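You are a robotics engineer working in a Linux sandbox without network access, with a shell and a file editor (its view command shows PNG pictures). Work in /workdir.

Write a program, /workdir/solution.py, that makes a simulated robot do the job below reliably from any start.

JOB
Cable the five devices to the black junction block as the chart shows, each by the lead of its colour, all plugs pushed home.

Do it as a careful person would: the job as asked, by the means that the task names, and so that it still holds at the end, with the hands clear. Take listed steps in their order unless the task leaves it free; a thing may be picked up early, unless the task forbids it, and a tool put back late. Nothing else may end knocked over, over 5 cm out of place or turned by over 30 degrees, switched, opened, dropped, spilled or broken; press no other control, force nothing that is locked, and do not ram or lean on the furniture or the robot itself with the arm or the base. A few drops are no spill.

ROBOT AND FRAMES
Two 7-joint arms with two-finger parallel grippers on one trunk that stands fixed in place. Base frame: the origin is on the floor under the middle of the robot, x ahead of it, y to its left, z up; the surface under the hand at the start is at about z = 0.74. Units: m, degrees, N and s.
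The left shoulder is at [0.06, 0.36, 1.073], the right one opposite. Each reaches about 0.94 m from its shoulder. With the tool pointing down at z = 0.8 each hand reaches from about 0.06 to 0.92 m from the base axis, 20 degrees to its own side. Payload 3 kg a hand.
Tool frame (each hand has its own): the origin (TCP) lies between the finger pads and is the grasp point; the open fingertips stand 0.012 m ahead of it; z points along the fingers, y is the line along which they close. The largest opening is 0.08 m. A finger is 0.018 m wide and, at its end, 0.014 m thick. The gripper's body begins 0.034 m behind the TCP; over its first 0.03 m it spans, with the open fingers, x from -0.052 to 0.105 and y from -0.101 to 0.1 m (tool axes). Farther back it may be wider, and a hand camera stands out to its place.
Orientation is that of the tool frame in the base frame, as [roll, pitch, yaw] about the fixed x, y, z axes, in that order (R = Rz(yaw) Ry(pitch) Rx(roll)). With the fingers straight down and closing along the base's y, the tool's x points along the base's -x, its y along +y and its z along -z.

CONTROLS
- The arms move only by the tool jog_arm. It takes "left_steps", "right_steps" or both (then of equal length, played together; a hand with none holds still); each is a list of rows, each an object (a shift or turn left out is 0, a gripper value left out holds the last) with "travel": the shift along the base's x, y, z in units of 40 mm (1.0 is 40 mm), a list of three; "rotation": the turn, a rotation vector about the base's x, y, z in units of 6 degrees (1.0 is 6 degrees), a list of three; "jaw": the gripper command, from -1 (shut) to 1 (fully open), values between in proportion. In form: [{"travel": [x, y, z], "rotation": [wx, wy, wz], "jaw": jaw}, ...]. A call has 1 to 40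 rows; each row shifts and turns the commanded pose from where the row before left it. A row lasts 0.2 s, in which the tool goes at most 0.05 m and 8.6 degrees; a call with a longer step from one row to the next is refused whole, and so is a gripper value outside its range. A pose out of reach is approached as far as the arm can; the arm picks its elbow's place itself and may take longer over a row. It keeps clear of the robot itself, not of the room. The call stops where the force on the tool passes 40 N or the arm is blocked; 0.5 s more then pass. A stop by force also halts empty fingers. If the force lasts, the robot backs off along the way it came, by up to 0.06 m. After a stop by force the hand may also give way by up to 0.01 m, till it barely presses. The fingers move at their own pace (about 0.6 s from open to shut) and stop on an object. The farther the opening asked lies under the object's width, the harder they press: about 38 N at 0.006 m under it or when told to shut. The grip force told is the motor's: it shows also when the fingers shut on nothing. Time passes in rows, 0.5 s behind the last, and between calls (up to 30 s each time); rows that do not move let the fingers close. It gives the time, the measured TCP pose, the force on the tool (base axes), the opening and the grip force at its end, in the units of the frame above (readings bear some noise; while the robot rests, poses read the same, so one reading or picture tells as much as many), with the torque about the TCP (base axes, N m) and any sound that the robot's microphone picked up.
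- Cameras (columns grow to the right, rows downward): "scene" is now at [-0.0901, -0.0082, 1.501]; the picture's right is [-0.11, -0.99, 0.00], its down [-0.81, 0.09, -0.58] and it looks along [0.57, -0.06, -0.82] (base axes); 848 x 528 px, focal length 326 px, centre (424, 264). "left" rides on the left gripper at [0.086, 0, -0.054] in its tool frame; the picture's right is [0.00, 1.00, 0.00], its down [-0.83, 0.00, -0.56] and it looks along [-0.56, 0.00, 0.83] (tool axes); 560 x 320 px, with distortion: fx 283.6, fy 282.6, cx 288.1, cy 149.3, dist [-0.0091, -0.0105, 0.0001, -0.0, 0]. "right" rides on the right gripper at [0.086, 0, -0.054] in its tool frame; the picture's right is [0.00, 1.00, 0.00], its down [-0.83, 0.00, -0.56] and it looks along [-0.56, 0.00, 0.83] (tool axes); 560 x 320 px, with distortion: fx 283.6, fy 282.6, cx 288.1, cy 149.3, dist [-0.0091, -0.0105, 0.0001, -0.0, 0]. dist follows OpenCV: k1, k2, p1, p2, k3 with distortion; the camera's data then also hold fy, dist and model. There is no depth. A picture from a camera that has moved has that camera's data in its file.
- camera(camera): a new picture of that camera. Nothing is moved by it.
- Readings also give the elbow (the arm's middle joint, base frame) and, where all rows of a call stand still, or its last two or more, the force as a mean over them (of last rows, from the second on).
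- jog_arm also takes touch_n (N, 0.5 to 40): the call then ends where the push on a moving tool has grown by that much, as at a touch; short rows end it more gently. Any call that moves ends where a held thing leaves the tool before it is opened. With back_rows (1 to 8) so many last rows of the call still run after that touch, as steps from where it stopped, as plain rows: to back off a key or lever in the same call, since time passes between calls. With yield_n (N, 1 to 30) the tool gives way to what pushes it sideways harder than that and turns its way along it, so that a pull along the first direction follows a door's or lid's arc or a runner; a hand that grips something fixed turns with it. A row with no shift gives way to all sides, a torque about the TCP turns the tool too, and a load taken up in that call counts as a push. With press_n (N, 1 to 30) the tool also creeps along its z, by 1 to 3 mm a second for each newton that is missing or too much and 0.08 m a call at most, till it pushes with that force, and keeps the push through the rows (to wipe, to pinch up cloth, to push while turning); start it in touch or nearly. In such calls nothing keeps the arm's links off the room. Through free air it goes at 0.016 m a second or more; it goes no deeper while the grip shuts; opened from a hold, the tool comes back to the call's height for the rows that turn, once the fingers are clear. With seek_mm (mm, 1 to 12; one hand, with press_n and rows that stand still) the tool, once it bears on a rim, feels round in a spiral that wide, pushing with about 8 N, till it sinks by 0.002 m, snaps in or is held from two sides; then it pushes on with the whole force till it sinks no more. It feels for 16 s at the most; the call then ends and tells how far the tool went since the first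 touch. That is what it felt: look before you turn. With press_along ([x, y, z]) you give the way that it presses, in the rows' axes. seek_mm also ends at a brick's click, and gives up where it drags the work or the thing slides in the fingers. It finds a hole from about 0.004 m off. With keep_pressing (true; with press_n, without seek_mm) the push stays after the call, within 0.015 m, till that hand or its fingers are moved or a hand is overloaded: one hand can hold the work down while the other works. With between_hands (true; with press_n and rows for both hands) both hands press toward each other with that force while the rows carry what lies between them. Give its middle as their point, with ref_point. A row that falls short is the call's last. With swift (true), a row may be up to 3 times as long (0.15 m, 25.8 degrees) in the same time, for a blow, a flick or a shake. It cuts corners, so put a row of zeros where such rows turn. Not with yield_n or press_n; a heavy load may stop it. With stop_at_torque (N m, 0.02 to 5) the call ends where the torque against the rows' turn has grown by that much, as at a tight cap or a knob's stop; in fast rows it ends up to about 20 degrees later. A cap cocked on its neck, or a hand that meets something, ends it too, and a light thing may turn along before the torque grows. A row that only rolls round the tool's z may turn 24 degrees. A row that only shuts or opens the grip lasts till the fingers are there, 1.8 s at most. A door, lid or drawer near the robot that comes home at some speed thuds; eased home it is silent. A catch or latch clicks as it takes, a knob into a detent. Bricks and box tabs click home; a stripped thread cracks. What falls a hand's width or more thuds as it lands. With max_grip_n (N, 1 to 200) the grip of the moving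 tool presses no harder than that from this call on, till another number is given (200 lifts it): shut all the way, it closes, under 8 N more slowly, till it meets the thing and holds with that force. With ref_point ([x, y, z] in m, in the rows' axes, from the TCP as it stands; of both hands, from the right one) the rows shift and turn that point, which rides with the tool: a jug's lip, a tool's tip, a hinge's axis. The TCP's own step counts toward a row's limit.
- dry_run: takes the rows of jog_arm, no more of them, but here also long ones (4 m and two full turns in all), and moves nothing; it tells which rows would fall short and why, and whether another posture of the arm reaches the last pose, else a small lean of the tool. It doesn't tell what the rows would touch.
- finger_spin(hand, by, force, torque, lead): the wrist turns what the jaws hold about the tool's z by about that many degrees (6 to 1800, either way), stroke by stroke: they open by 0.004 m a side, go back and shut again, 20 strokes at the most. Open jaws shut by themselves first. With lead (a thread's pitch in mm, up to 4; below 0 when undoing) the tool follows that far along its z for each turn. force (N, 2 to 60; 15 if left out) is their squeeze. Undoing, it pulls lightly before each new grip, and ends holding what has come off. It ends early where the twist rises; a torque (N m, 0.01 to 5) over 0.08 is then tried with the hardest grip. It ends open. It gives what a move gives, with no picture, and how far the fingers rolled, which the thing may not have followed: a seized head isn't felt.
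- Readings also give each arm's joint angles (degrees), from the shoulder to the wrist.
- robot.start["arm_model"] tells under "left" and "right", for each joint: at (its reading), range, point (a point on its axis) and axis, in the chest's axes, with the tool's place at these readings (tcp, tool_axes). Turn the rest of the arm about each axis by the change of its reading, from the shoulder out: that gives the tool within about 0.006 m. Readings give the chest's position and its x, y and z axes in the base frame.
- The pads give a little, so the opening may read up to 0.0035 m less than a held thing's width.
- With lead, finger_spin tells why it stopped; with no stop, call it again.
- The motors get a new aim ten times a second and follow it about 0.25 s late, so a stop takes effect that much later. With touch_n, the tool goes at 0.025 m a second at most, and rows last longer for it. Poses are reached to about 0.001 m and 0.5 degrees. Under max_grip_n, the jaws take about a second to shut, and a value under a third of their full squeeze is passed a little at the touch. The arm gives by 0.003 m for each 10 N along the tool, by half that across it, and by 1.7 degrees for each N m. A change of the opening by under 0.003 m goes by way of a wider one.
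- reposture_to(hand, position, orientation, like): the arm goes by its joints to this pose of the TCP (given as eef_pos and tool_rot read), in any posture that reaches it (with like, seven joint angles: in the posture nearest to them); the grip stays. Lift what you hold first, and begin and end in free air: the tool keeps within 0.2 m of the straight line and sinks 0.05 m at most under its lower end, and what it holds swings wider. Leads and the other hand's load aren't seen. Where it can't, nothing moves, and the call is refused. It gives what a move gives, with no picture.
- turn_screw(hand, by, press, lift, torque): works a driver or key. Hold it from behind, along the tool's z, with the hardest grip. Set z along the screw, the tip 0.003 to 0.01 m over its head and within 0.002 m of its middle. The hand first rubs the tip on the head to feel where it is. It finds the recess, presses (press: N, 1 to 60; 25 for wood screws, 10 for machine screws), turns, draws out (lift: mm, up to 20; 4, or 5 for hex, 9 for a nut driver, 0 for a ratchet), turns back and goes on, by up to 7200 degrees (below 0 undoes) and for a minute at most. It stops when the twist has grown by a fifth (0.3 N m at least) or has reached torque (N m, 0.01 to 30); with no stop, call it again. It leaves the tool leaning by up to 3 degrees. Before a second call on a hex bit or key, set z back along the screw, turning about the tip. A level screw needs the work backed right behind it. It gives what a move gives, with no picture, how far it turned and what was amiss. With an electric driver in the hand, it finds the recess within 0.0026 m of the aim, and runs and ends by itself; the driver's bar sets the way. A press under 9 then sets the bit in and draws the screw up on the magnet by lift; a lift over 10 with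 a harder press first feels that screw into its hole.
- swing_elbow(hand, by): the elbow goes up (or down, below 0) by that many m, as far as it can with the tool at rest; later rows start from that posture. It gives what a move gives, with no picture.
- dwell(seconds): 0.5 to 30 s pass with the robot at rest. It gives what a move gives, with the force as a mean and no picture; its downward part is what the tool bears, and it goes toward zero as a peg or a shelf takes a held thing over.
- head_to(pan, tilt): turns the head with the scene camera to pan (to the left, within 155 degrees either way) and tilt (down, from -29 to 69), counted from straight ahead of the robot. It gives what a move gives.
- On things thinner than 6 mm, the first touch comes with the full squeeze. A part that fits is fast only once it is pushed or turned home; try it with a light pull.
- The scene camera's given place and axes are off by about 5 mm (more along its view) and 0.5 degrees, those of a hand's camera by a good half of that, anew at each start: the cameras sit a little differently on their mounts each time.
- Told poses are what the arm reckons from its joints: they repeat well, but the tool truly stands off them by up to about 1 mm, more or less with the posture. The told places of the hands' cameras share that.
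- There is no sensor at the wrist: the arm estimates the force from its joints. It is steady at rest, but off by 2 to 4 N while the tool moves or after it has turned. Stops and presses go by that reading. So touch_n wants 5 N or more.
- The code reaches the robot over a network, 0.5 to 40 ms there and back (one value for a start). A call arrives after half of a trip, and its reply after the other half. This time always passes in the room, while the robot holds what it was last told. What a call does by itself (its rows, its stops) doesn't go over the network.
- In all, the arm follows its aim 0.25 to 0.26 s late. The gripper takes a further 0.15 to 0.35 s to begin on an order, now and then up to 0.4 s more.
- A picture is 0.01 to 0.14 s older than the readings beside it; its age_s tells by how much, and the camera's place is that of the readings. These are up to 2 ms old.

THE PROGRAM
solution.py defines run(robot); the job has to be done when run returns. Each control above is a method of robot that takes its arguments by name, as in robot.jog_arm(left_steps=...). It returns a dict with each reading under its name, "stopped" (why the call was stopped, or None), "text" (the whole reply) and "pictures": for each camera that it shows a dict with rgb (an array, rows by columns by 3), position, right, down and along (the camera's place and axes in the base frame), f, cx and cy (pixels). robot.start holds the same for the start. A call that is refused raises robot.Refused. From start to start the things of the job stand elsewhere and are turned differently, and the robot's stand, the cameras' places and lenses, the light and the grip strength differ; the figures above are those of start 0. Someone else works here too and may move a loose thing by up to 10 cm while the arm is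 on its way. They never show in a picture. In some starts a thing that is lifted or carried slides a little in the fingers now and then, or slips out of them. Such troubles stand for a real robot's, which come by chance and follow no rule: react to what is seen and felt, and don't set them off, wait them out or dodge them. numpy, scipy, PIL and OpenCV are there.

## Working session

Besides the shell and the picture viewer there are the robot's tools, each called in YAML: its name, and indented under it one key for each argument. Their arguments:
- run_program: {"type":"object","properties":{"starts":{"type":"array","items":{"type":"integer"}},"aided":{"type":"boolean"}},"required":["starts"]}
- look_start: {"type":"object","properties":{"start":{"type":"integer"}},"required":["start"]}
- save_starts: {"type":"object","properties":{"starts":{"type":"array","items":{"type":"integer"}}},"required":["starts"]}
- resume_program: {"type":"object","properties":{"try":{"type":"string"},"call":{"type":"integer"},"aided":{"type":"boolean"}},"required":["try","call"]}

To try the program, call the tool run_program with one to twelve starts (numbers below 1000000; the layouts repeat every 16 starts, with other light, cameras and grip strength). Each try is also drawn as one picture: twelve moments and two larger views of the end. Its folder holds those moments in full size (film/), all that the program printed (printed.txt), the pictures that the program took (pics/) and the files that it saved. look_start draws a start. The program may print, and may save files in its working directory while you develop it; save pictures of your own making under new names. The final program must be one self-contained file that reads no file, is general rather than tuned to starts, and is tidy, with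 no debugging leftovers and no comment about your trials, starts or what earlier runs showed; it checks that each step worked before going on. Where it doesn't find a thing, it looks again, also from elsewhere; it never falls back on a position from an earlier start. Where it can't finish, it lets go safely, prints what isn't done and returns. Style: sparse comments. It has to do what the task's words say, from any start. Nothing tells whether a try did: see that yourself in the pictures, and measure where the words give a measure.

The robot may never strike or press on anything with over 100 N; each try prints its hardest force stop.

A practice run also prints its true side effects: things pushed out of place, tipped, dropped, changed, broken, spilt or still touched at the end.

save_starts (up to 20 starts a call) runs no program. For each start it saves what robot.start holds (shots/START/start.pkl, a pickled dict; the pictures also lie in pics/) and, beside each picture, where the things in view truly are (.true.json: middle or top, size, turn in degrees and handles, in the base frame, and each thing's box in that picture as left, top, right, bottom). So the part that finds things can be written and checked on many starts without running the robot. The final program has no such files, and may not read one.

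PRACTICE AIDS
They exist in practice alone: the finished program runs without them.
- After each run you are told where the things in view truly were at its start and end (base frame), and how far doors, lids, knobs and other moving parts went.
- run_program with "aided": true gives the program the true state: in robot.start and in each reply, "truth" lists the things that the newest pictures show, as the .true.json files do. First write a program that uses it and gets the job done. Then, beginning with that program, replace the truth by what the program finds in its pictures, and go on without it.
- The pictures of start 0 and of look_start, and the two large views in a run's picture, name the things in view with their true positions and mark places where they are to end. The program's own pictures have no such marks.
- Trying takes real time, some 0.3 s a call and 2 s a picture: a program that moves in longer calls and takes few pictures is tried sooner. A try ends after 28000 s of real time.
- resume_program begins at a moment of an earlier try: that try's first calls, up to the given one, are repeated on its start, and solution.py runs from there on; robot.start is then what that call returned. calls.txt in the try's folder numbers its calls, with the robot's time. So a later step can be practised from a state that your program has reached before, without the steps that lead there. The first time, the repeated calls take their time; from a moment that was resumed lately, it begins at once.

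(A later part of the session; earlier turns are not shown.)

```bash
cd /workdir && cat src/d_job.py
```

```text
EASY_JOINTS = (0.0, -20.0, 0.0, 140.0, 0.0, 70.0, 0.0)
OPEN = 0.08
LANE = (0.05, 0.58)
SLIDE, CARRY = 0.03, 0.06


class Pick:
    """A plug to take with one hand: to push it into its socket or, if the grasp doesn't allow that, to lay it on a spot."""

    def __init__(self, hand, plug, socket, grasp, spot=None, lift=0.022):
        self.hand, self.plug, self.socket, self.grasp, self.spot, self.lift = hand, plug, socket, grasp, spot, lift


def from_shoulder(hand, pos):
    return (pos - [0.06, 0.36 * SIDE[hand], 0]) * [1, 1, 0]


def cramped(hand, grasp):
    """Whether the hand would lean inward close to its own shoulder, which winds its wrist up."""
    return SIDE[hand] * grasp.yaw < -45 and np.linalg.norm(from_shoulder(hand, grasp.pos)) < 0.41


def roomy(hand, pos):
    """That place, or the nearest one for which the arm needn't fold up entirely."""
    offset = from_shoulder(hand, pos)
    return pos + max(0.29 - np.linalg.norm(offset), 0) * unit(offset)


class Job:
    def __init__(self, robot):
        self.arms = Arms(robot)
        self.mount = {hand: np.zeros(3) for hand in HANDS}
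        self.row, self.sockets, self.ends = None, [], {}
        self.benches, self.overview, self.loose = {}, None, []
        self.scan_shift = 0.0
        self.setbacks = collections.Counter()

    def look(self, hand):
        return correct(self.arms.look(hand), self.mount[hand])

    def clear(self, pos, rot, opening):
        return not collides(pos, rot, opening, self.row, self.sockets)

    def near_hand(self, pos):
        return "left" if self.row.side(pos) > 0 else "right"

    def mate(self, socket):
        return next(s for s in self.ends[socket.colour] if s is not socket)

    @staticmethod
    def parked(hand):
        return np.array([0.42, 0.6 * SIDE[hand], 1.08]), tool_rot(0, 0), OPEN

    def raised(self, hand, height=0.1):
        pos, rot = self.arms.aim[hand]
        back = np.clip(0.06 - self.row.depth(pos), 0, 0.2 * height)
        return pos + max(TABLE + height - pos[2], 0) * UP - back * self.row.ahead, rot

    def climb(self, hand):
        """Brings a hand above the devices. With its wrist bent back it only gets there if the fingers tip forward."""
        pos, rot = self.raised(hand, 0.33)
        tip = Rotation.from_euler("y", -40 * (self.arms.joints(hand)[5] < -25), degrees=True).as_matrix()
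        self.arms.move({hand: [(pos, tip @ rot)]})

    def withdraw(self, variant=0):
        """Both hands up to where they overlook the bench, in an easy posture."""
        depth, side, z = ((0.19, 0.3, 1.055), (0.16, 0.2, 1.02), (0.21, 0.42, 1.08))[variant % 3]
        poses = {hand: (self.row.at(depth, side * SIDE[hand], z), tool_rot(0, -15), OPEN) for hand in HANDS}
        self.arms.move({hand: [self.raised(hand), poses[hand]] for hand in HANDS})
        for hand in HANDS:
            if not self.arms.is_at(hand, poses[hand], 0.02) or np.abs(self.arms.joints(hand) - EASY_JOINTS).max() > 50:
                if self.arms.pose(hand)[0][2] < 1.0:
                    self.climb(hand)
                self.arms.reposture(hand, poses[hand], EASY_JOINTS)
        if min(map(self.arms.width, HANDS)) < OPEN - 0.003:
            self.arms.move({hand: [OPEN] for hand in HANDS})

    def scan_row(self):
        views = {hand: [] for hand in HANDS}
        for sides in ((0.32, 0.0), (0.16, -0.16), (0.0, -0.32)):
            self.arms.move({hand: [(self.rough_row.at(0.065, side + self.scan_shift, TABLE + 0.13), tool_rot(self.rough_row.yaw, 13), OPEN)]
                            for hand, side in zip(HANDS, sides)})
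            for hand in HANDS:
                views[hand].append(self.arms.look(hand))
        return views

    def measure_sockets(self):
        views = self.scan_row()
        for hand in HANDS:
            self.mount[hand] = mount_error(views[hand] + [View(self.arms.robot.start["pictures"][hand])])
            for view in views[hand]:
                correct(view, self.mount[hand])
        rows = fit_row(views, self.row)
        sockets = find_sockets(views, rows) if rows else []
        if sorted(s.on_block for s in sockets) != [False] * 5 + [True] * 5:
            return False
        self.row, self.sockets = rows["left"], sockets
        return True

    def learn_chart(self, scene):
        height, width = scene.rgb.shape[:2]
        upper = scene.rgb[:height // 2 + 20, width // 5:-width // 5]
        self.ends = read_chart(cv2.resize(upper, None, fx=1.5, fy=1.5, interpolation=cv2.INTER_CUBIC), self.sockets)
        for hand, depth, side in (("left", 0.13, 0.03), ("right", 0.13, -0.1), ("left", 0.08, 0.15)):
            if not self.ends:
                self.withdraw()
                self.arms.move(self.alone({hand: [(self.row.at(depth, side, 1.17), tool_rot(0, 32))]}))
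                self.ends = read_chart(cv2.rotate(self.look(hand).rgb, cv2.ROTATE_180), self.sockets)
        for colour, pair in (self.ends or {}).items():
            for socket in pair:
                socket.colour = colour
        return bool(self.ends)

    def learn_layout(self):
        for pan, tilt, self.scan_shift in ((0, 48, 0.0), (10, 44, 0.025), (-10, 52, -0.025)):
            self.arms.move(self.alone({}))
            self.arms.note(self.arms.call("head_to", pan=pan, tilt=tilt))
            scene = self.arms.look("scene")
            self.row = self.rough_row = find_block(scene)
            if self.row:
                if self.measure_sockets() and self.learn_chart(scene):
                    return True
                self.withdraw()
        return False

    def is_loose(self, plug):
        return not any(s.home and s.colour == plug.colour and self.row.depth(plug.pos) < 0.025
                       and abs(self.row.side(plug.pos) - s.side) < 0.04 and abs(plug.way @ self.row.left) < 0.6 for s in self.sockets)

    def survey(self, variant):
        """Finds the loose plugs. Returns the colours of which it sees more than there should be."""
        self.withdraw(variant)
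        self.benches = {hand: Bench(self.look(hand), self.row, (0, 0.31), sides) for hand, sides in zip(HANDS, ((-0.09, 0.63), (-0.68, 0.09)))}
        self.overview = Overview(*self.benches.values())
        found = [p for p in distinct([p for bench in self.benches.values() for p in bench.plugs()]) if self.is_loose(p)]
        self.loose, surplus = [], []
        for colour, pair in self.ends.items():
            same = [p for p in found if p.colour == colour and p.score > 0.55]
            wanted = sum(not s.home for s in pair)
            self.loose += same[:wanted]
            if any(p.score > 0.68 for p in same[wanted:]):
                surplus.append(colour)
        return surplus

    def twin(self, plug):
        return next((p for p in self.loose if p.colour == plug.colour and p is not plug), None)

    def socket_for(self, plug):
        free = sorted((s for s in self.ends[plug.colour] if not s.home), key=lambda s: s.side)
        leftward = plug.pos - self.twin(plug).pos if self.twin(plug) else plug.way
        return free[-1] if leftward @ self.row.left > 0 else free[0]

    def bench_of(self, plug):
        return self.benches[self.near_hand(plug.pos)]

    def failures(self, socket):
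        return sum(self.setbacks[socket, kind] for kind in Grasp.WIDTHS)

    def unseen(self):
        """The open sockets whose plugs weren't found."""
        return [s for s in self.sockets if not s.home and s not in map(self.socket_for, self.loose)]

    def cable(self, colour):
        return [spot for hand, bench in self.benches.items() for spot in bench.cable(colour) if self.near_hand(spot.pos) == hand]

    def lane(self, own, wish, side, start=None):
        """The depth near `wish` at which other leads leave a free way out to that side, and a cost if it is tight."""
        depths = np.arange(0.125, 0.261, 0.005)
        ends = self.row.at(depths[:, None], side, TABLE + RADIUS)
        lanes = np.linspace(ends - 0.56 * np.sign(side) * self.row.left if start is None else start, ends, 100, axis=1)
        room = self.overview.read(self.overview.room(own), lanes).min(1)
        off = depths - min(wish, 0.235)
        best = np.argmin(np.maximum(-off, 3 * off) + 4 * np.maximum(0.045 - room, 0) + 10 * np.maximum(0.022 - room, 0))
        return depths[best], 60 * max(0.022 - room[best], 0)

    def lay(self, hand, plug, depth, side, lift):
        """A pick, as yet without a grasp, that lays a plug along the row, pointing to that hand's side."""
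        return Pick(hand, plug, self.socket_for(plug), None, Plug(plug.colour, self.row.at(depth, side, TABLE + RADIUS), self.row.yaw + 90 * SIDE[hand]), lift)

    def pull(self, hand, plug, own, side):
        """A plan to slide a lead along the bench by one plug."""
        depth, tight = self.lane(own, self.row.depth(plug.pos) + 0.02, side, plug.pos + 0.03 * plug.way)
        return tight, [self.lay(hand, plug, depth, side, SLIDE)]

    def sorting_plans(self):
        """Costs and picks that bring a lead toward a lane of its own on its device's side.

        Leads that are plugged in from where they lie would hook together and end up taut.
        """
        pairs = {p.colour: (p, self.twin(p)) for p in self.loose if self.twin(p) and self.row.side(p.pos) > self.row.side(self.twin(p).pos)}
        above = {colour: set(self.overview.covers(left, right.pos)) for colour, (left, right) in pairs.items()}
        for _ in pairs:
            above = {colour: upper.union(*(above.get(c, ()) for c in upper)) for colour, upper in above.items()}
        for colour, pair in pairs.items():
            way = np.sign(self.ends[colour][0].side)
            depths, sides = np.array([self.row.depth(p.pos) for p in pair]), sorted(way * np.array(LANE), reverse=True)
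            in_place = all(abs(self.row.side(p.pos) - side) < 0.06 for p, side in zip(pair, sides)) and 0.11 < min(depths) and max(depths) < 0.28
            if self.setbacks[colour, "lane"] >= 4 or (in_place and not any(colour in upper for upper in above.values())):
                continue
            base = 0.5 * self.setbacks[colour, "lane"] - depths.sum()
            loaded, at_edge = base + 4 * len(above[colour] - {colour}), max(depths) > 0.24
            depth, tight = self.lane(pair, depths.mean() + 0.07, way * LANE[1])
            yield loaded + tight + at_edge, [self.lay(hand, p, depth, side, CARRY) for hand, p, side in zip(HANDS, pair, sides)]
            for hand, plug in zip(HANDS, pair):
                leading = SIDE[hand] == way
                side = SIDE[hand] * min(SIDE[hand] * self.row.side(plug.pos) + (1 if leading else 0.12), LANE[1])
                tight, picks = self.pull(hand, plug, pair, side)
                if np.linalg.norm(picks[0].spot.pos - plug.pos) > 0.03:
                    yield loaded + tight + (1 - at_edge if leading else 3.5), picks
                yield loaded + 6 + 5 * self.row.depth(plug.pos), [Pick(None, plug, self.socket_for(plug), None)]
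            # Two leads that are twisted together are pulled apart lengthwise.
            for other in above[colour] - {colour}:
                if colour in above.get(other, ()):
                    left, right = (self.pull(hand, plug, pair + pairs[other], SIDE[hand] * LANE[1]) for hand, plug in zip(HANDS, (pair[0], pairs[other][1])))
                    yield loaded - 3 - 0.5 * way + left[0] + right[0], left[1] + right[1]

    def with_grasp(self, plan, grasps):
        """The plan with the best grasp within reach. A pinched plug may drop out when it is carried, so not near the edge."""
        exposed = plan.lift == CARRY and self.row.depth(plan.plug.pos) > 0.2
        picks = (Pick(plan.hand, plan.plug, plan.socket, grasp, plan.spot, plan.lift) for grasp in grasps if not (grasp.pinch and exposed))
        return next(filter(self.in_reach, picks), None)

    def choose_lead(self):
        """The next picks in sorting the leads, the harder grasp first, or None when that is done."""
        grasps = {p: self.options(p, self.socket_for(p), self.bench_of(p), self.loose, False) for p in self.loose}
        hardship = {p: max(own[0].cost - 2.2, 0) if own else np.inf for p, own in grasps.items()}
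        for _, plans in sorted(self.sorting_plans(), key=lambda c: c[0] + sum(hardship[plan.plug] for plan in c[1] if plan.hand)):
            picks = [self.with_grasp(plan, grasps[plan.plug]) if plan.hand else plan for plan in plans]
            if all(picks):
                for colour in {pick.plug.colour for pick in picks}:
                    self.setbacks[colour, "lane"] += 0.5
                return sorted(picks, key=lambda pick: -pick.grasp.cost if pick.grasp else 0)
        return None

    def order_cost(self, plug, socket):
        """Each lead gets one end plugged in, the nearest first. Then the loops are closed from the block outward, so that none hooks another."""
        depth, mate, twin = self.row.depth(plug.pos), self.mate(socket), self.twin(plug)
        if depth < 0.055:
            return 4 * depth - 0.6
        low, high = sorted((socket.side, mate.side if mate.home else socket.side))
        if mate.home:
            device = self.ends[plug.colour][0]
            cost = 4.2 + 3 * sum(0 < other.side / device.side < 1 for other, _ in self.ends.values() if not other.home)
        else:
            block, device = (plug, twin or plug) if socket.on_block else (twin or plug, plug)
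            # Folding a long way back pushes the free end ahead, which near the edge could send it over.
            risky = twin is not None and self.row.depth(device.pos) > 0.2 and np.linalg.norm(device.pos - self.ends[plug.colour][1].pos) < 0.415
            cost = 10 * self.row.depth(block.pos) + (0.5 if socket.on_block != risky else 3.5)
        for other in self.loose:
            if other.colour != plug.colour and low - 0.06 < self.row.side(other.pos) < high + 0.06:
                cost += np.interp(self.row.depth(other.pos), (0.12, 0.2, 0.26) if mate.home else (0.08, 0.13, 0.17), (3, 2, 0))
        return cost

    def options(self, plug, socket, bench, others, final=True):
        """The best grasp of each sort, cheapest first."""
        around = Surroundings(bench, plug, [p for p in others if p is not plug])
        best = {}
        for grasp in sorted((*side_grasps(plug, around), *end_grasps(plug, around), *corner_grasps(plug, around)), key=lambda g: g.cost):
            grasp.cost += 0.8 * self.setbacks[socket, grasp.kind]
            if (final or not grasp.final) and grasp.cost < 7 and self.clear(*grasp.pose(), grasp.opening):
                best.setdefault((grasp.kind, round(grasp.lean / 22), round(wrap(grasp.yaw - plug.yaw) / 100)), grasp)
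        return sorted(best.values(), key=lambda g: g.cost)

    def hover(self, plug, grasp):
        poses = [(plug.pos + 0.112 * UP - back * heading(grasp.yaw), tool_rot(grasp.yaw, lean), OPEN)
                 for back, lean in ((0.0, min(grasp.lean, 4)), (0.03, 8), (0.05, 14), (0.07, 20))]
        return next((pose for pose in poses if self.clear(*pose)), poses[-1])
< truncated lines 270-333 >
...ict(costs)
        for plug in self.loose:
            mate = self.mate(self.socket_for(plug))
            far_end = self.row.at(0.07, mate.side, TABLE) if mate.home else (self.twin(plug) or plug).pos
            near = [p for p in self.loose if p.colour != plug.colour and self.twin(p) and np.linalg.norm(p.pos - plug.pos) < 0.2]
            covers = self.overview.covers(plug, far_end) if near and costs[plug] > 0 else {}
            for upper in near:
                if covers.get(upper.colour, 1) < 0.2:
                    order[upper] = min(order[upper], max(costs[plug] - 0.5, 0))
                    order[plug] += 1
        return order

    def choose_plug(self):
        """The next pick for one hand. One without a grasp stands for a tug at the plug's cable."""
        choices = []
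        at_edge = {p.colour for p in self.loose if self.row.depth(p.pos) > 0.22 and not any(s.home for s in self.ends[p.colour])}
        for plug, order in self.order().items():
            socket = self.socket_for(plug)
            # Moves that push a bight outward wait until no lead is left that it could sweep off the bench.
            wait = 10 * bool(at_edge - {plug.colour})
            for grasp, hand in itertools.product(self.options(plug, socket, self.bench_of(plug), self.loose), HANDS):
                across = max(-SIDE[hand] * ((plug.pos + socket.pos)[1] / 2 if grasp.final else plug.pos[1]), 0)
                sweeps = self.mate(socket).home if grasp.final else plug.way @ self.row.ahead > 0.6
                if across < 0.45:
                    cost = order + wait * sweeps + 0.3 * grasp.cost + 0.4 * max(grasp.cost - 2.2, 0) + 2 * across
                    cost += 0.5 * cramped(hand, grasp)
                    choices.append((cost, Pick(hand, plug, socket, grasp)))
            cost = max(order, 0) + wait + 2.4 + self.setbacks[socket, "tug"] - 0.25 * min(self.failures(socket), 4)
            choices.append((cost, Pick(None, plug, socket, None)))
        return next(([pick] for _, pick in sorted(choices, key=lambda c: c[0]) if not pick.grasp or self.in_reach(pick)), None)

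    def choose(self, patient):
        """First saves a lead that hangs over the edge, then sorts the leads, then plugs them in."""
        for socket in self.unseen():
            if self.setbacks[socket, "tug"] < 3 and any(self.row.depth(spot.pos) > 0.285 for spot in self.cable(socket.colour)):
                return [Pick(None, None, socket, None)]
        if not any(s.home for s in self.sockets):
            picks = self.choose_lead()
            if picks or (patient and self.unseen()):
                return picks
        return self.choose_plug()

    def close_look(self, pick):
        """Finds the plug again from just above it, and settles the grasp."""
        plug, planned = pick.plug, pick.grasp
        if not self.arms.is_at(pick.hand, self.hover(plug, planned), 0.02):
            return None
        depth, side = self.row.depth(plug.pos), self.row.side(plug.pos)
        bench = Bench(self.look(pick.hand), self.row, (depth - 0.08, depth + 0.08), (side - 0.08, side + 0.08))
        seen = [p for p in distinct(bench.plugs() + [bench.fit(plug.colour, plug.pos)]) if self.is_loose(p)]
        same = [p for p in seen if p.colour == plug.colour and np.linalg.norm(p.pos - plug.pos) < 0.025 and p.way @ plug.way > 0.9]
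        grasps = self.options(same[0], pick.socket, bench, [p for p in seen if p.score > 0.6], not pick.spot) if same else []
        picks = [Pick(pick.hand, same[0], pick.socket, grasp, pick.spot, pick.lift) for grasp in grasps
                 if abs(wrap(grasp.yaw - planned.yaw)) < 45 and grasp.cost < planned.cost + 2.5]
        return next((pick for pick in picks if self.in_reach(pick, hovering=True)), None)

    def take(self, hand, grasp):
        """Comes down, shuts the fingers and checks the width. Lets go again if it is wrong."""
        move = self.arms.move
        for _ in range(2):
            if move({hand: [(*grasp.pose(0.06), grasp.opening), grasp.pose(0.02)] if self.arms.width(hand) > grasp.opening + 0.004 else [grasp.pose(0.02)]}):
                break
        else:
            return False
        self.lower(hand, grasp.pose())
        if not self.arms.is_at(hand, grasp.pose(), 0.0065):
            return False
        for _ in range(2):
            grasp.pos = self.arms.pose(hand)[0]
            any(move({hand: [0.0]}, max_grip_n=12 if grasp.pinch else 200) for _ in range(3))
            grasp.width = self.arms.width(hand)
            if grasp.holds(grasp.width):
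                return True
            move({hand: [grasp.opening]})
            if grasp.kind != "ends":
                break
            self.lower(hand, grasp.pose(0.0015 if grasp.width > 0.04 else -0.0025))
        return False

    def lower(self, hand, pose):
        for touch in (6, 9):
            self.arms.move({hand: [pose]}, step=0.008, touch_n=touch)
            if self.arms.is_at(hand, pose, 0.003):
                break

    def put_down(self, grasps, paths):
        """Takes each hand along its path and lets go. True if all was still held when it came down."""
        holding = lambda hand: self.arms.width(hand) > 0.7 * Grasp.WIDTHS[grasps[hand].kind][0]
        if all(map(holding, paths)):
            self.arms.move({hand: path[:-1] for hand, path in paths.items()}, step=0.03)
        if "left the tool" in str(self.arms.now["stopped"]):
            self.arms.move({hand: [0.0] * 3 for hand in paths})
        held = [hand for hand in paths if holding(hand)]
        for hand in held:
            pos, rot = self.arms.aim[hand]
            pos = pos + max(self.row.depth(pos) - 0.265, 0) * self.row.ahead
            self.lower(hand, (np.append(pos[:2], paths[hand][-1][0][2]), rot))
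        self.arms.move({hand: [grasp.opening] for hand, grasp in grasps.items()})
        return len(held) == len(paths)

    def push_home(self, hand, seat):
        """Pushes the held plug in, feeling for the hole if need be. True once its catch has snapped."""
        pos, rot = seat
        ahead, sounds = self.row.ahead, self.arms.sounds
        snaps = sounds["snap"]
        home = lambda: sounds["snap"] > snaps and (pos - self.arms.pose(hand)[0]) @ ahead < 0.007
        self.arms.move({hand: [(pos + 0.011 * ahead, rot)]}, step=0.003, touch_n=20)
        for spiral in (6, 10):
            if home() or self.arms.width(hand) < 0.009:
                break
            pops = sounds["pop"]
            self.arms.move({hand: [(pos - 0.015 * ahead, rot)]}, step=0.01)
            snaps, sounds["pop"] = sounds["snap"], pops
            self.arms.note(self.arms.call("jog_arm", **{hand + "_steps": [{}] * 5}, press_n=18, seek_mm=spiral, press_along=list(ahead)))
        return home()

    def finish(self, pick, seat):
        """Pushes the plug home and lets go; if that fails, lays it down for another grasp."""
        hand, socket = pick.hand, pick.socket
        socket.home = seat is not None and self.push_home(hand, seat)
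        socket.doubtful = False
        if socket.home:
            self.arms.move({hand: [0.03]})
            # A hand that can't rise straight may jostle the plug.
            socket.doubtful = not self.arms.move({hand: [self.raised(hand, 0.16)]}) and self.setbacks[socket, "retest"] < 2
        elif self.arms.width(hand) > 0.009:
            pos, rot = self.arms.aim[hand]
            depth = self.row.depth(pos)
            out = [(pos - max(back - depth, 0) * self.row.ahead + up * UP, rot) for back, up in ((0.05, 0), (0.11, max(TABLE + 0.08 - pos[2], 0)))]
            self.put_down({hand: pick.grasp}, {hand: out + self.shift_path(pick)[-3:]})
        return socket.home

    def grip(self, planned):
        """Gets hold of all the plugs or of none. Returns the picks as they were taken."""
        self.arms.move(self.alone({pick.hand: [self.hover(pick.plug, pick.grasp)] for pick in planned}))
        picks = []
        for plan in planned:
            pick = self.close_look(plan)
            if not pick or not self.take(pick.hand, pick.grasp):
                grasp = (pick or plan).grasp
                self.setbacks[plan.socket, grasp.kind] += 1
                self.setbacks[plan.socket, "side"] += grasp.final and grasp.width is not None
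                for taken in picks:
                    self.arms.move({taken.hand: [taken.grasp.opening]})
                return []
            picks.append(pick)
        return picks

    def attempt(self, planned):
        if not planned[0].grasp:
            return self.tug(planned[0].socket)
        picks = self.grip(planned)
        if picks and picks[0].grasp.final:
            pick, path = picks[0], self.carry_path(picks[0])
            carried = self.arms.move({pick.hand: path[:-1]}) and pick.grasp.holds(self.arms.width(pick.hand))
            self.setbacks[pick.socket, "final"] += 0.4 * (not self.finish(pick, path[-1] if carried else None))
        elif picks:
            done = self.put_down({pick.hand: pick.grasp for pick in picks}, {pick.hand: self.shift_path(pick) for pick in picks})
            for pick in picks:
                for socket in self.ends[pick.plug.colour] * done:
                    self.forgive(socket)
                self.setbacks[pick.socket, pick.grasp.kind] += 0.3 if done else 0.7

    def forgive(self, socket):
        """Grasps that failed deserve another try once the plug lies elsewhere."""
        for kind in Grasp.WIDTHS:
            self.setbacks[socket, kind] *= 0.6

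    def tug(self, socket):
        """Draws a lead out by its cable when its plug can't be seen or taken."""
        mate = self.mate(socket)
        self.setbacks[socket, "tug"] += 0.7
        plug = next((p for p in self.loose if p.colour == socket.colour and self.socket_for(p) is socket), None)
        spots = [s for s in self.cable(socket.colour) if not (mate.home and np.linalg.norm(s.pos - mate.pos) < 0.16)]
        if not spots:
            return
        outward = lambda spot: np.linalg.norm(spot.pos - mate.pos) if mate.home else np.sign(socket.side - mate.side) * self.row.side(spot.pos)
        end = (plug or max(spots, key=lambda spot: outward(spot) + 200 * max(self.row.depth(spot.pos) - 0.28, 0))).pos
        choices = []
        for spot in sorted(spots, key=lambda s: np.linalg.norm(s.pos - end))[:14]:
            around = Surroundings(self.bench_of(spot), spot, self.loose)
            inward = spot.way * np.sign(spot.way @ (spot.pos - end) + 1e-6)
            shift = 0.04 * inward - np.clip(0.17 - self.row.depth(end), -0.11, 0.08) * self.row.ahead
            shift -= np.clip(self.row.depth(spot.pos + shift) - 0.24, 0, None) * -self.row.ahead
            tried = self.setbacks[socket, tuple(np.round(spot.pos / 0.03))]
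            for grasp, hand in itertools.product(cable_grasps(spot, around), HANDS):
                across = max(-SIDE[hand] * spot.pos[1], 0)
                if self.clear(*grasp.pose(), grasp.opening) and across < 0.4:
                    choices.append((grasp.cost + 8 * np.linalg.norm(spot.pos - end) + 3 * across + tried, hand, spot, grasp, shift))
        for _, hand, spot, grasp, shift in sorted(choices, key=lambda c: c[0])[:60]:
            path = [grasp.pose(0.015)] + [(grasp.pos + shift + up * UP, grasp.rot) for up in (0.015, 0.008, 0.002)]
            if self.clear(*path[-1], grasp.opening) and self.arms.can_follow(self.alone({hand: [grasp.pose(0.1), grasp.pose()] + path})):
                self.setbacks[socket, tuple(np.round(spot.pos / 0.03))] += 1
                self.arms.move(self.alone({hand: [grasp.pose(0.1)]}))
                if self.take(hand, grasp) and self.put_down({hand: grasp}, {hand: path}):
                    self.forgive(socket)
                return

    def retest(self, socket):
        """Takes a plug that may have come loose and pushes it in anew; marks its socket as open if it is gone."""
        hand = self.near_hand(socket.pos)
        pos, rot = self.seat(hand, socket, TIP + 0.004, 0.006, 20)
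        grasp = Grasp("final", pos, self.row.yaw, 20, 0.03, 0)
        self.setbacks[socket, "retest"] += 1
        self.arms.move(self.alone({hand: [(pos + 0.09 * UP - 0.04 * self.row.ahead, rot)]}))
        if self.take(hand, grasp):
            lying = Plug(socket.colour, self.row.at(0.13, socket.side, TABLE + RADIUS), self.row.yaw)
            grasp.pos = lying.pos + 0.008 * UP - 0.004 * self.row.ahead
            self.finish(Pick(hand, lying, socket, grasp), (pos, rot))
        else:
            gone = grasp.width is not None and grasp.width < 0.009
            socket.home, socket.doubtful = not gone, not gone and self.setbacks[socket, "retest"] < 3

    def check_row(self):
        """Casts doubt on every socket that looks empty from close by."""
        views = [correct(view, self.mount[hand]) for hand, own in self.scan_row().items() for view in own]
        for socket in self.sockets:
            socket.doubtful |= socket.home and socket.looks_empty(views)

    def work(self):
        sounds = self.arms.sounds
        stuck = 0
        for _ in range(90):
            surplus = self.survey(stuck)
            if sounds.pop("pop", 0):
                for socket in self.sockets:
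                    socket.doubtful = socket.home
            waiting = [s for s in self.sockets if not s.home]
            if not waiting and not any(s.doubtful for s in self.sockets):
                self.check_row()
                if not any(s.doubtful for s in self.sockets):
                    break
            doubtful = [s for s in self.sockets if s.doubtful and (s.colour in surplus or not waiting)]
            for socket in doubtful:
                self.retest(socket)
                self.withdraw()
            picks = not doubtful and self.choose(stuck < 4)
            stuck = 0 if picks or doubtful else stuck + 1
            if picks:
                self.attempt(picks)
            elif stuck > 8:
                break
            elif stuck > 1:
                sought = self.unseen() or waiting
                self.tug(sought[stuck % len(sought)])
        self.withdraw()

    def let_go(self):
        for hand in HANDS:
            pos, rot = self.arms.aim[hand]
            if 0.001 < self.arms.width(hand) < 0.05:
                self.lower(hand, (np.append(pos[:2], TABLE + 0.025), rot))
                self.arms.move({hand: [self.arms.width(hand) + 0.016, (pos + 0.1 * UP, rot)]})


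def run(robot):
    job = Job(robot)
    try:
        if job.learn_layout():
            job.work()
    except robot.Refused as refusal:
        print("A move was refused:", refusal)
        job.let_go()
    if not job.ends:
        print("Not done: the sockets or the chart could not be made out, so no lead is plugged in.")
    for colour, pair in (job.ends or {}).items():
        for socket in pair:
            if not socket.home or socket.doubtful:
                print(f"Not done: the {colour} lead's {'block' if socket.on_block else 'device'} end.")
```

```bash
cd /workdir && sed -n 266,338p src/d_job.py
```

```text
    def hover(self, plug, grasp):
        poses = [(plug.pos + 0.112 * UP - back * heading(grasp.yaw), tool_rot(grasp.yaw, lean), OPEN)
                 for back, lean in ((0.0, min(grasp.lean, 4)), (0.03, 8), (0.05, 14), (0.07, 20))]
        return next((pose for pose in poses if self.clear(*pose)), poses[-1])

    def seat(self, hand, socket, reach, rise, lean):
        """The hand's pose when a plug is home whose tip lies `reach` ahead of the TCP and `rise` under it."""
        return socket.place[hand] - (reach - NOSE_IN) * self.row.ahead + rise * UP, tool_rot(self.row.yaw, lean)

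    def carry_path(self, pick):
        grasp, offset = pick.grasp, pick.grasp.pos - pick.plug.pos
        pos, rot = self.seat(pick.hand, pick.socket, TIP - offset @ pick.plug.way, offset[2], grasp.lean)
        path = [grasp.pose(0.045)]
        if abs(grasp.yaw) > 120:
            path.append((path[0][0], tool_rot(np.sign(grasp.yaw) * 90, grasp.lean)))
        return path + [(pos - back * self.row.ahead + up * UP, rot) for back, up in ((0.075, 0.032), (0.035, 0.008), (0.019, 0), (0, 0))]

    def free_spot(self, plug, socket):
        """A place nearby where the plug would lie clear of the other leads, and that few of them bar."""
        bench = self.bench_of(plug)
        around = Surroundings(bench, plug, [p for p in self.loose if np.linalg.norm(p.pos - plug.pos) > 0.012])
        taken = (around.height > 0) & (cv2.dilate(bench.shares[plug.colour], disc(5)) < 0.3)
        room = cv2.distanceTransform((~taken & bench.seen).astype(np.uint8), cv2.DIST_L2, 3) / 1000
        spots = bench.points[::6, ::6]
        shift, depth, side = spots - plug.pos, self.row.depth(spots), self.row.side(spots)
        barred = cv2.blur(taken.astype(np.float32), (7, 7))
        crossed = np.mean([bench.read(barred, plug.pos + part * shift) for part in np.linspace(0.1, 1, 20)], 0)
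        base = (4 + 40 * crossed) * np.linalg.norm(shift, axis=2) + 4 * np.maximum(-shift @ plug.way, 0)
        base += 10 * np.maximum(depth - 0.2, 0) + 20 * np.maximum(0.37 - spots[..., 0], 0)
        base += 50 * np.maximum(np.abs(side) - 0.52, 0)
        if self.mate(socket).home:
            base += 100 * np.maximum(np.hypot(depth - 0.03, side - self.mate(socket).side) - 0.45, 0)
        best = np.inf, None
        for turn in (0, -20, 20, -40, 40):
            way = heading(plug.yaw + turn)
            lack = np.max([need - bench.read(room, spots + along * way) for along, need in ((-0.03, 0.012), (-0.003, 0.034), (0.025, 0.016))], 0)
            cost = base + 40 * np.maximum(lack, 0) + 100 * np.maximum(lack - 0.015, 0) + abs(turn) / 100 + 3 * max(-way @ self.row.ahead, 0)
            cost += 100 * np.maximum(np.interp(way @ self.row.ahead, (0.5, 0.95), (0.13, 0.085)) - depth, 0)
            if cost.min() < best[0]:
                best = cost.min(), Plug(plug.colour, spots[np.unravel_index(cost.argmin(), cost.shape)], plug.yaw + turn)
        return best[1]

    def shift_path(self, pick):
        plug, grasp, spot = pick.plug, pick.grasp, pick.spot or self.free_spot(pick.plug, pick.socket)
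        turn = Rotation.from_euler("z", spot.yaw - plug.yaw, degrees=True).as_matrix()
        pos, rot = spot.pos + turn @ (grasp.pos - plug.pos), turn @ grasp.rot
        if not self.clear(pos, rot, grasp.opening):
            rot = grasp.rot
        away = 0.5 * self.row.ahead * (self.row.depth(plug.pos) < 0.06)
        start, end = grasp.pos + pick.lift * (UP - away), pos + pick.lift * UP
        between = [(roomy(pick.hand, start + part * (end - start)), Rotation.from_matrix([grasp.rot, rot]).mean([1 - part, part]).as_matrix())
                   for part in (0.25, 0.5, 0.75)]
        return [(start, grasp.rot), *between, (end, rot), (pos + 0.01 * UP, rot), (pos, rot)]

    def alone(self, paths):
        """The paths, with a hand that has none sent out of the way."""
        return {hand: paths.get(hand, [self.parked(hand)]) for hand in HANDS}

    def in_reach(self, pick, hovering=False):
        """Whether the arm can follow the whole way of this pick, including the way back out."""
        path = self.carry_path(pick) if pick.grasp.final else self.shift_path(pick)
        route = [self.hover(pick.plug, pick.grasp), pick.grasp.pose(), *path, (path[-1][0] + 0.035 * UP, path[-1][1])]
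        return self.arms.can_follow(self.alone({pick.hand: route[hovering:]}))

    def order(self):
        """Each loose plug's place in the order. A loose lead that lies across it goes first, or it would be carried along."""
        costs = {plug: self.order_cost(plug, self.socket_for(plug)) for plug in self.loose}
        order = dict(costs)
        for plug in self.loose:
            mate = self.mate(self.socket_for(plug))
            far_end = self.row.at(0.07, mate.side, TABLE) if mate.home else (self.twin(plug) or plug).pos
            near = [p for p in self.loose if p.colour != plug.colour and self.twin(p) and np.linalg.norm(p.pos - plug.pos) < 0.2]
            covers = self.overview.covers(plug, far_end) if near and costs[plug] > 0 else {}
```

```bash
cd /workdir && cat src/a_geom.py src/b_plugs.py src/c_arms.py
```

```text
import collections
import itertools

import cv2
import numpy as np
from scipy import ndimage, optimize, sparse
from scipy.sparse import csgraph
from scipy.spatial.transform import Rotation

TABLE = 0.74
UP = np.array([0.0, 0.0, 1.0])
HANDS = ("left", "right")
SIDE = {"left": 1, "right": -1}


def unit(v):
    return np.asarray(v, float) / np.linalg.norm(v)


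def heading(yaw):
    return np.array([np.cos(np.radians(yaw)), np.sin(np.radians(yaw)), 0.0])


def yaw_of(v):
    return float(np.degrees(np.arctan2(v[1], v[0])))


def wrap(angle):
    return (angle + 180.0) % 360.0 - 180.0


def tool_rot(yaw, lean):
    """Fingers down and leaning toward `yaw`, with the camera behind them."""
    return Rotation.from_euler("ZY", [yaw, -lean], degrees=True).as_matrix() @ np.diag([-1.0, 1.0, -1.0])


class View:
    """A picture with its camera."""

    def __init__(self, pic):
        self.rgb = np.ascontiguousarray(pic["rgb"])
        self.pos = np.array(pic["position"], float)
        self.axes = np.array([pic["right"], pic["down"], pic["along"]], float)
        self.focal = np.array([pic["f"], pic.get("fy", pic["f"])], float)
        self.centre = np.array([pic["cx"], pic["cy"]], float)
        self.k = np.array(pic.get("dist", [0.0, 0.0]), float)[:2]
        self.hidden = np.zeros(self.rgb.shape[:2], np.uint8)

    def stretch(self, xy):
        r2 = np.minimum((xy ** 2).sum(-1, keepdims=True), 2.5)
        return 1 + self.k[0] * r2 + self.k[1] * r2 ** 2

    def project(self, points):
        c = (np.asarray(points) - self.pos) @ self.axes.T
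        xy = c[..., :2] / np.maximum(c[..., 2:], 1e-4)
        return xy * self.stretch(xy) * self.focal + self.centre

    def ray(self, uv):
        seen = xy = (np.asarray(uv, float) - self.centre) / self.focal
        for _ in range(4):
            xy = seen / self.stretch(xy)
        return unit(np.append(xy, 1.0) @ self.axes)

    def sample(self, points):
        """Colours at a grid of points, and which of them the picture shows."""
        uv = self.project(points).astype(np.float32)
        rgb = cv2.remap(self.rgb, uv, None, cv2.INTER_LINEAR, borderMode=cv2.BORDER_REPLICATE)
        hidden = cv2.remap(self.hidden, uv, None, cv2.INTER_NEAREST, borderValue=1)
        return rgb.astype(np.float32), hidden == 0


def grid(origin, down, right, rows, cols):
    """Points of a plane: origin + rows[i] * down + cols[j] * right."""
    return origin + np.asarray(rows)[:, None, None] * down + np.asarray(cols)[None, :, None] * right


def disc(size):
    return cv2.getStructuringElement(cv2.MORPH_ELLIPSE, (size, size))


def box_mean(image, r0, r1, c0, c1):
    """At each pixel, the mean over rows r0..r1 and columns c0..c1 counted from it."""
    mean = cv2.blur(image, (c1 - c0 + 1, r1 - r0 + 1), borderType=cv2.BORDER_REPLICATE)
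    return ndimage.shift(mean, (-((r0 + r1 + 1) // 2), -((c0 + c1 + 1) // 2)), order=0, mode="nearest")


TINTS = {"orange": (24, 0.76), "yellow": (46, 0.78), "green": (136, 0.56), "purple": (276, 0.5)}
COLOURS = (*TINTS, "black")
RADIUS = 0.0075
BENCH_DEPTH = 0.305
EDGE = 0.25


def colour_shares(relative):
    """How much each pixel, given relative to a neutral ground, is of each lead's colour."""
    hue, saturation, value = cv2.split(cv2.cvtColor(relative.astype(np.float32), cv2.COLOR_RGB2HSV))
    lit = np.clip((value - 0.35) / 0.2, 0, 1)
    off = {name: np.abs(wrap(hue - tint[0])) for name, tint in TINTS.items()}
    nearest = np.minimum(np.min(list(off.values()), 0), 35)
    shares = {name: lit * (off[name] == nearest) * np.clip(2.5 * saturation / tint[1] - 1, 0, 1) for name, tint in TINTS.items()}
    shares["black"] = np.clip((0.85 - value) / 0.3, 0, 1) * (1 - lit * np.clip(saturation / 0.2 - 1, 0, 1))
    return shares


class Plug:
    """A loose plug: the middle of its coloured body, and the way its tip points."""

    def __init__(self, colour, pos, yaw, score=1.0):
        self.colour, self.pos, self.yaw, self.score = colour, pos, yaw, score
        self.way, self.left = heading(yaw), heading(yaw + 90)


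def on_skin(along, across):
    """Points in mm along and across a plug, with how far its skin bulges toward the viewer there."""
    radius = np.select([along < -22, along < -13, along < 24], [2.5, 4.0, 7.5], 4.8)
    return np.column_stack([along, across, np.sqrt(np.maximum(radius ** 2 - across ** 2, 0))]) / 1000


def plug_pattern():
    """Sample points on and around a plug, and their weights on its own colour and on black."""
    along, across = (a.ravel() for a in np.mgrid[-26.25:42:1.5, -11.25:12:1.5])
    wide = np.abs(across)

    def part(start, end, inner, outer):
        inside = (along > start) & (along < end) & (wide >= inner) & (wide < outer)
        return inside / inside.sum()

    own = (part(-13, 13, 0, 7.5) - 0.5 * part(-13, 13, 7.5, 12) - 0.5 * part(13, 22, 0, 4.5)
           + 0.4 * part(-27, -13, 0, 3) - 0.35 * part(-27, -13, 4.5, 9))
    black = 0.6 * part(24, 34, 0, 4.5) - 0.25 * part(26, 34, 6, 10.5) - 0.2 * part(35, 42, 0, 4.5)
    used = (own != 0) | (black != 0)
    return on_skin(along[used], across[used]), own[used] / 2, black[used] / 2


def plug_edges():
    """Pairs of points astride the edges of a black plug: those on the dark side, and those on the light side."""
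    lengthwise = [(a, s * r, 0, s) for s in (1, -1) for r, span in ((7.5, range(-11, 12, 2)), (4.8, (28, 30, 32)), (2.7, (-28, -25))) for a in span]
    crosswise = [(a, c, way, 0) for a, way, span in ((13, 1, range(-5, 6)), (24, -1, range(-3, 4)), (34, 1, (-2, 0, 2)), (-13, -1, (-6, 6))) for c in span]
    edges = np.array(lengthwise + crosswise, float)
    steps = np.pad(edges[:, 2:], ((0, 0), (0, 1))) * 0.0014
    return on_skin(*edges[:, :2].T) - steps, on_skin(*edges[:, :2].T) + steps


class Bench:
    """The bench seen from above in one picture, a pixel to the millimetre."""

    def __init__(self, view, row, depths, sides):
        self.view, self.row = view, row
        self.origin = row.at(depths[0], sides[0], TABLE + RADIUS)
        self.points = grid(self.origin, -row.ahead, row.left, *(np.arange(0, b - a, 0.001) for a, b in (depths, sides)))
        self.rgb, seen = view.sample(self.points)
        depth = row.depth(self.points)
        self.seen = seen & (depth > 0.003) & (depth < BENCH_DEPTH)
        usual = np.median(self.rgb[self.seen], 0) if self.seen.any() else np.full(3, 128)
        ground = cv2.medianBlur(np.where(self.seen[..., None], self.rgb, usual).astype(np.uint8), 51)
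        self.shares = {name: (share * self.seen).astype(np.float32) for name, share in colour_shares(self.rgb / (ground + 1.0)).items()}
        self.light = np.log(self.rgb.mean(2) + 10)

    def pixel(self, points):
        offset = (points - self.origin) * 1000
        return np.stack([offset @ self.row.left, -offset @ self.row.ahead], -1).astype(np.float32)

    def read(self, image, points):
        uv = self.pixel(points)
        return cv2.remap(image, uv.reshape(-1, uv.shape[-2], 2), None, cv2.INTER_LINEAR).reshape(uv.shape[:-1])

    def likeness(self, colour, places, yaws):
        """How much the picture looks like a plug, for each place and heading."""
        sight = unit(places.mean(0) - self.view.pos)
        ways = np.array([heading(yaw) for yaw in yaws])
        across = np.cross(ways, sight) / np.linalg.norm(np.cross(ways, sight), axis=1, keepdims=True)
        frames = np.stack([ways, across, np.cross(ways, across)], 1)
        frames -= frames[..., 2:] * sight / sight[2]
        read = lambda image, shape: self.read(image, places[:, None, None] + shape @ frames)
        shape, own, black = plug_pattern()
        score = read(self.shares[colour], shape) @ own + read(self.shares["black"], shape) @ black
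        if colour != "black":
            return score
        # Its gloss and its shadow blur the black plug's patch, but not its edges.
        dark, light = (read(self.light, side) for side in plug_edges())
        return 0.4 * score + 0.6 * np.clip((light - dark) / EDGE, -1, 1).mean(-1)

    def fit(self, colour, pos):
        yaw = 0.0
        for turns, shifts in ((np.arange(0, 360, 10), np.arange(-10, 11, 2)), (np.arange(-9, 10, 3), np.arange(-3, 4, 1)),
                              (np.arange(-2, 3, 1), np.arange(-1, 1.1, 0.5))):
            places = pos + np.array([(x, y, 0) for x in shifts for y in shifts]) / 1000
            score = self.likeness(colour, places, yaw + turns)
            i, j = np.unravel_index(score.argmax(), score.shape)
            pos, yaw = places[i], yaw + turns[j]
        return Plug(colour, pos, wrap(yaw), score.max())

    def plugs(self, colours=COLOURS):
        found = []
        for colour in colours:
            solid = cv2.filter2D(cv2.morphologyEx(self.shares[colour], cv2.MORPH_CLOSE, disc(5)), -1, disc(13) / disc(13).sum())
            solid = cv2.GaussianBlur(solid, (0, 0), 3)
            peaks = np.argwhere((solid == cv2.dilate(solid, disc(15))) & (solid > 0.5))
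            found += [self.fit(colour, self.points[i, j]) for i, j in sorted(peaks, key=lambda p: -solid[tuple(p)])[:5]]
        return distinct(found)

    def cable(self, colour):
        """Points along a lead's cable, as plugs that point along it."""
        mask = (self.shares[colour] > 0.6).astype(np.uint8)
        thick = cv2.distanceTransform(mask, cv2.DIST_L2, 3)
        down, right = np.gradient(cv2.GaussianBlur(mask.astype(np.float32), (0, 0), 1.5))
        normal = np.arctan2(*(cv2.GaussianBlur(part, (0, 0), 5) for part in (2 * down * right, right ** 2 - down ** 2))) / 2
        kept = []
        for i, j in np.argwhere((thick > 1.5) & (thick < 4.5) & (thick == cv2.dilate(thick, disc(7)))):
            sight = self.points[i, j] - self.view.pos
            pos = self.view.pos + sight * (TABLE + 0.0025 - self.view.pos[2]) / sight[2]
            if all(np.linalg.norm(pos - k.pos) > 0.015 for k in kept):
                kept.append(Plug(colour, pos, wrap(self.row.yaw + np.degrees(normal[i, j]))))
        return kept


class Overview(Bench):
    """Both hands' benches joined at the middle, for following whole leads."""

    def __init__(self, left, right):
        self.row, self.origin = right.row, right.origin
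        start, end = (round(-1000 * self.row.side(bench.origin)) for bench in (left, right))
        join = lambda a, b: np.hstack([b[:, :end], a[:, start:]])
        self.points, self.shares, self.solid = join(left.points, right.points), {}, {}
        for colour in COLOURS:
            self.shares[colour] = join(left.shares[colour], right.shares[colour]) ** (4 if colour == "black" else 1)
            labels = cv2.connectedComponents((self.shares[colour] > 0.6).astype(np.uint8))[1]
            self.solid[colour] = (labels > 0) & (np.bincount(labels.ravel()) > 150)[labels]

    def covers(self, plug, goal):
        """The leads that lie across the cable from this plug to that place, each with its distance from the plug."""
        points, own = self.points.reshape(-1, 3), self.shares[plug.colour].ravel()
        toll = 1 + 10 * (1 - own) + 30 * (1 - np.max(list(self.shares.values()), 0).ravel())
        index = np.arange(len(points)).reshape(self.points.shape[:2])
        a, b = np.append(index[:-1], index[:, :-1]), np.append(index[1:], index[:, 1:])
        first, last = (np.linalg.norm(points - place, axis=1).argmin() for place in (plug.pos, goal))
        onward = csgraph.dijkstra(sparse.csr_matrix((toll[a] + toll[b], (a, b)), (len(points),) * 2), False, last, True)[1]
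        path, found = [first], {}
        while path[-1] != last:
            path.append(onward[path[-1]])
        on_top = lambda i: next((colour for colour in COLOURS if self.solid[colour].flat[i] and own[i] < 0.3), None)
        for upper, stretch in itertools.groupby(path, on_top):
            stretch = list(stretch)
            if upper and len(stretch) > 3:
                found.setdefault(upper, np.linalg.norm(points[stretch[0]] - plug.pos))
        return found

    def room(self, own):
        """How far each place is from all leads but those with these plugs."""
        others = set(COLOURS) - {plug.colour for plug in own}
        taken = np.any([cv2.erode(self.solid[colour].astype(np.uint8), disc(3)) for colour in others], 0)
        for plug in own:
            taken &= np.linalg.norm(self.points - plug.pos - 0.024 * plug.way, axis=2) > 0.016
        return np.minimum(cv2.distanceTransform((~taken).astype(np.uint8), cv2.DIST_L2, 3) / 1000, 0.1)


def distinct(plugs):
    kept = []
    for plug in sorted(plugs, key=lambda p: -p.score):
        if plug.score > 0.45 and all(np.linalg.norm(plug.pos - k.pos) > (0.05 if k.colour == plug.colour else 0.012) for k in kept):
            kept.append(plug)
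    return kept


class Arms:
    """Moves the hands along paths and keeps the latest readings.

    A path lists poses (position, rotation, and optionally an opening to take on the way) and bare openings.
    """

    def __init__(self, robot):
        self.robot = robot
        self.now = robot.start
        self.aim = {hand: self.pose(hand) for hand in HANDS}
        self.sounds = collections.Counter()

    def call(self, name, **arguments):
        reply = getattr(self.robot, name)(**arguments)
        self.sounds.update(sound for sound in ("snap", "pop") if sound in str(reply.get("heard")))
        return reply

    def pose(self, hand):
        rot = Rotation.from_euler("xyz", self.now[hand + "_tool_rot"], degrees=True)
        return np.array(self.now[hand + "_eef_pos"], float), rot.as_matrix()

    def width(self, hand):
        return self.now[hand + "_width"]

    def joints(self, hand):
        return np.array(self.now[hand + "_joint angles"])

    def calls(self, paths, step):
        """The rows of the paths, in which the hands pass their waypoints together."""
        rows, at = {hand: [] for hand in paths}, dict(self.aim)
        for items in itertools.zip_longest(*paths.values()):
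            poses = {hand: item if isinstance(item, tuple) else at[hand][:2] for hand, item in zip(paths, items)}
            shifts = {hand: pose[0] - at[hand][0] for hand, pose in poses.items()}
            spins = {hand: Rotation.from_matrix(pose[1] @ at[hand][1].T).as_rotvec(degrees=True) for hand, pose in poses.items()}
            n = int(max(max(np.linalg.norm(shifts[hand]) / step, np.linalg.norm(spins[hand]) / (175 * max(step, 0.02))) for hand in paths)) + 1
            for hand, item in zip(paths, items):
                row = {"travel": list(shifts[hand] / n / 0.04), "rotation": list(spins[hand] / n / 6)} if isinstance(item, tuple) else {}
                row.update({"jaw": opening / 0.04 - 1 for opening in ([item] if np.isscalar(item) else poses[hand][2:])})
                rows[hand] += [row] * n
            at.update(poses)
        return [{hand + "_steps": own[first:first + 40] for hand, own in rows.items()} for first in range(0, max(map(len, rows.values())), 40)]

    def note(self, reply, goals=None):
        self.now = reply
        for hand in HANDS:
            pos, rot = self.pose(hand)
            goal = (goals or {}).get(hand, self.aim[hand])
            if reply["stopped"] or not self.is_at(hand, goal):
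                self.aim[hand] = pos, rot
            else:
                self.aim[hand] = (pos + goal[0]) / 2, Rotation.from_matrix([rot, goal[1]]).mean().as_matrix()
        return reply

    def move(self, paths, step=0.048, **options):
        """Plays the paths together. True if every hand has arrived."""
        for steps in self.calls(paths, step):
            reply = self.call("jog_arm", **steps, **options)
            if reply["stopped"]:
                break
        goals = {hand: item for hand, path in paths.items() for item in path if not np.isscalar(item)}
        self.note(reply, goals)
        return not reply["stopped"] and all(self.is_at(hand, goal) for hand, goal in goals.items())

    def can_follow(self, paths):
        try:
            return "fall short" not in self.call("dry_run", **self.calls(paths, 0.5)[0])["text"]
        except self.robot.Refused:
            return False

    def reposture(self, hand, pose, like):
        angles = Rotation.from_matrix(pose[1]).as_euler("xyz", degrees=True)
        try:
            self.note(self.call("reposture_to", hand=hand, position=list(pose[0]), orientation=list(angles), like=list(like)))
        except self.robot.Refused:
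            return False
        self.aim[hand] = self.pose(hand)
        return self.is_at(hand, pose)

    def is_at(self, hand, goal, within=0.004):
        pos, rot = self.pose(hand)
        return np.linalg.norm(pos - goal[0]) < within and Rotation.from_matrix(rot @ goal[1].T).magnitude() < 12 * within

    def look(self, camera):
        return View(self.call("camera", camera=camera)["pictures"][camera])
```

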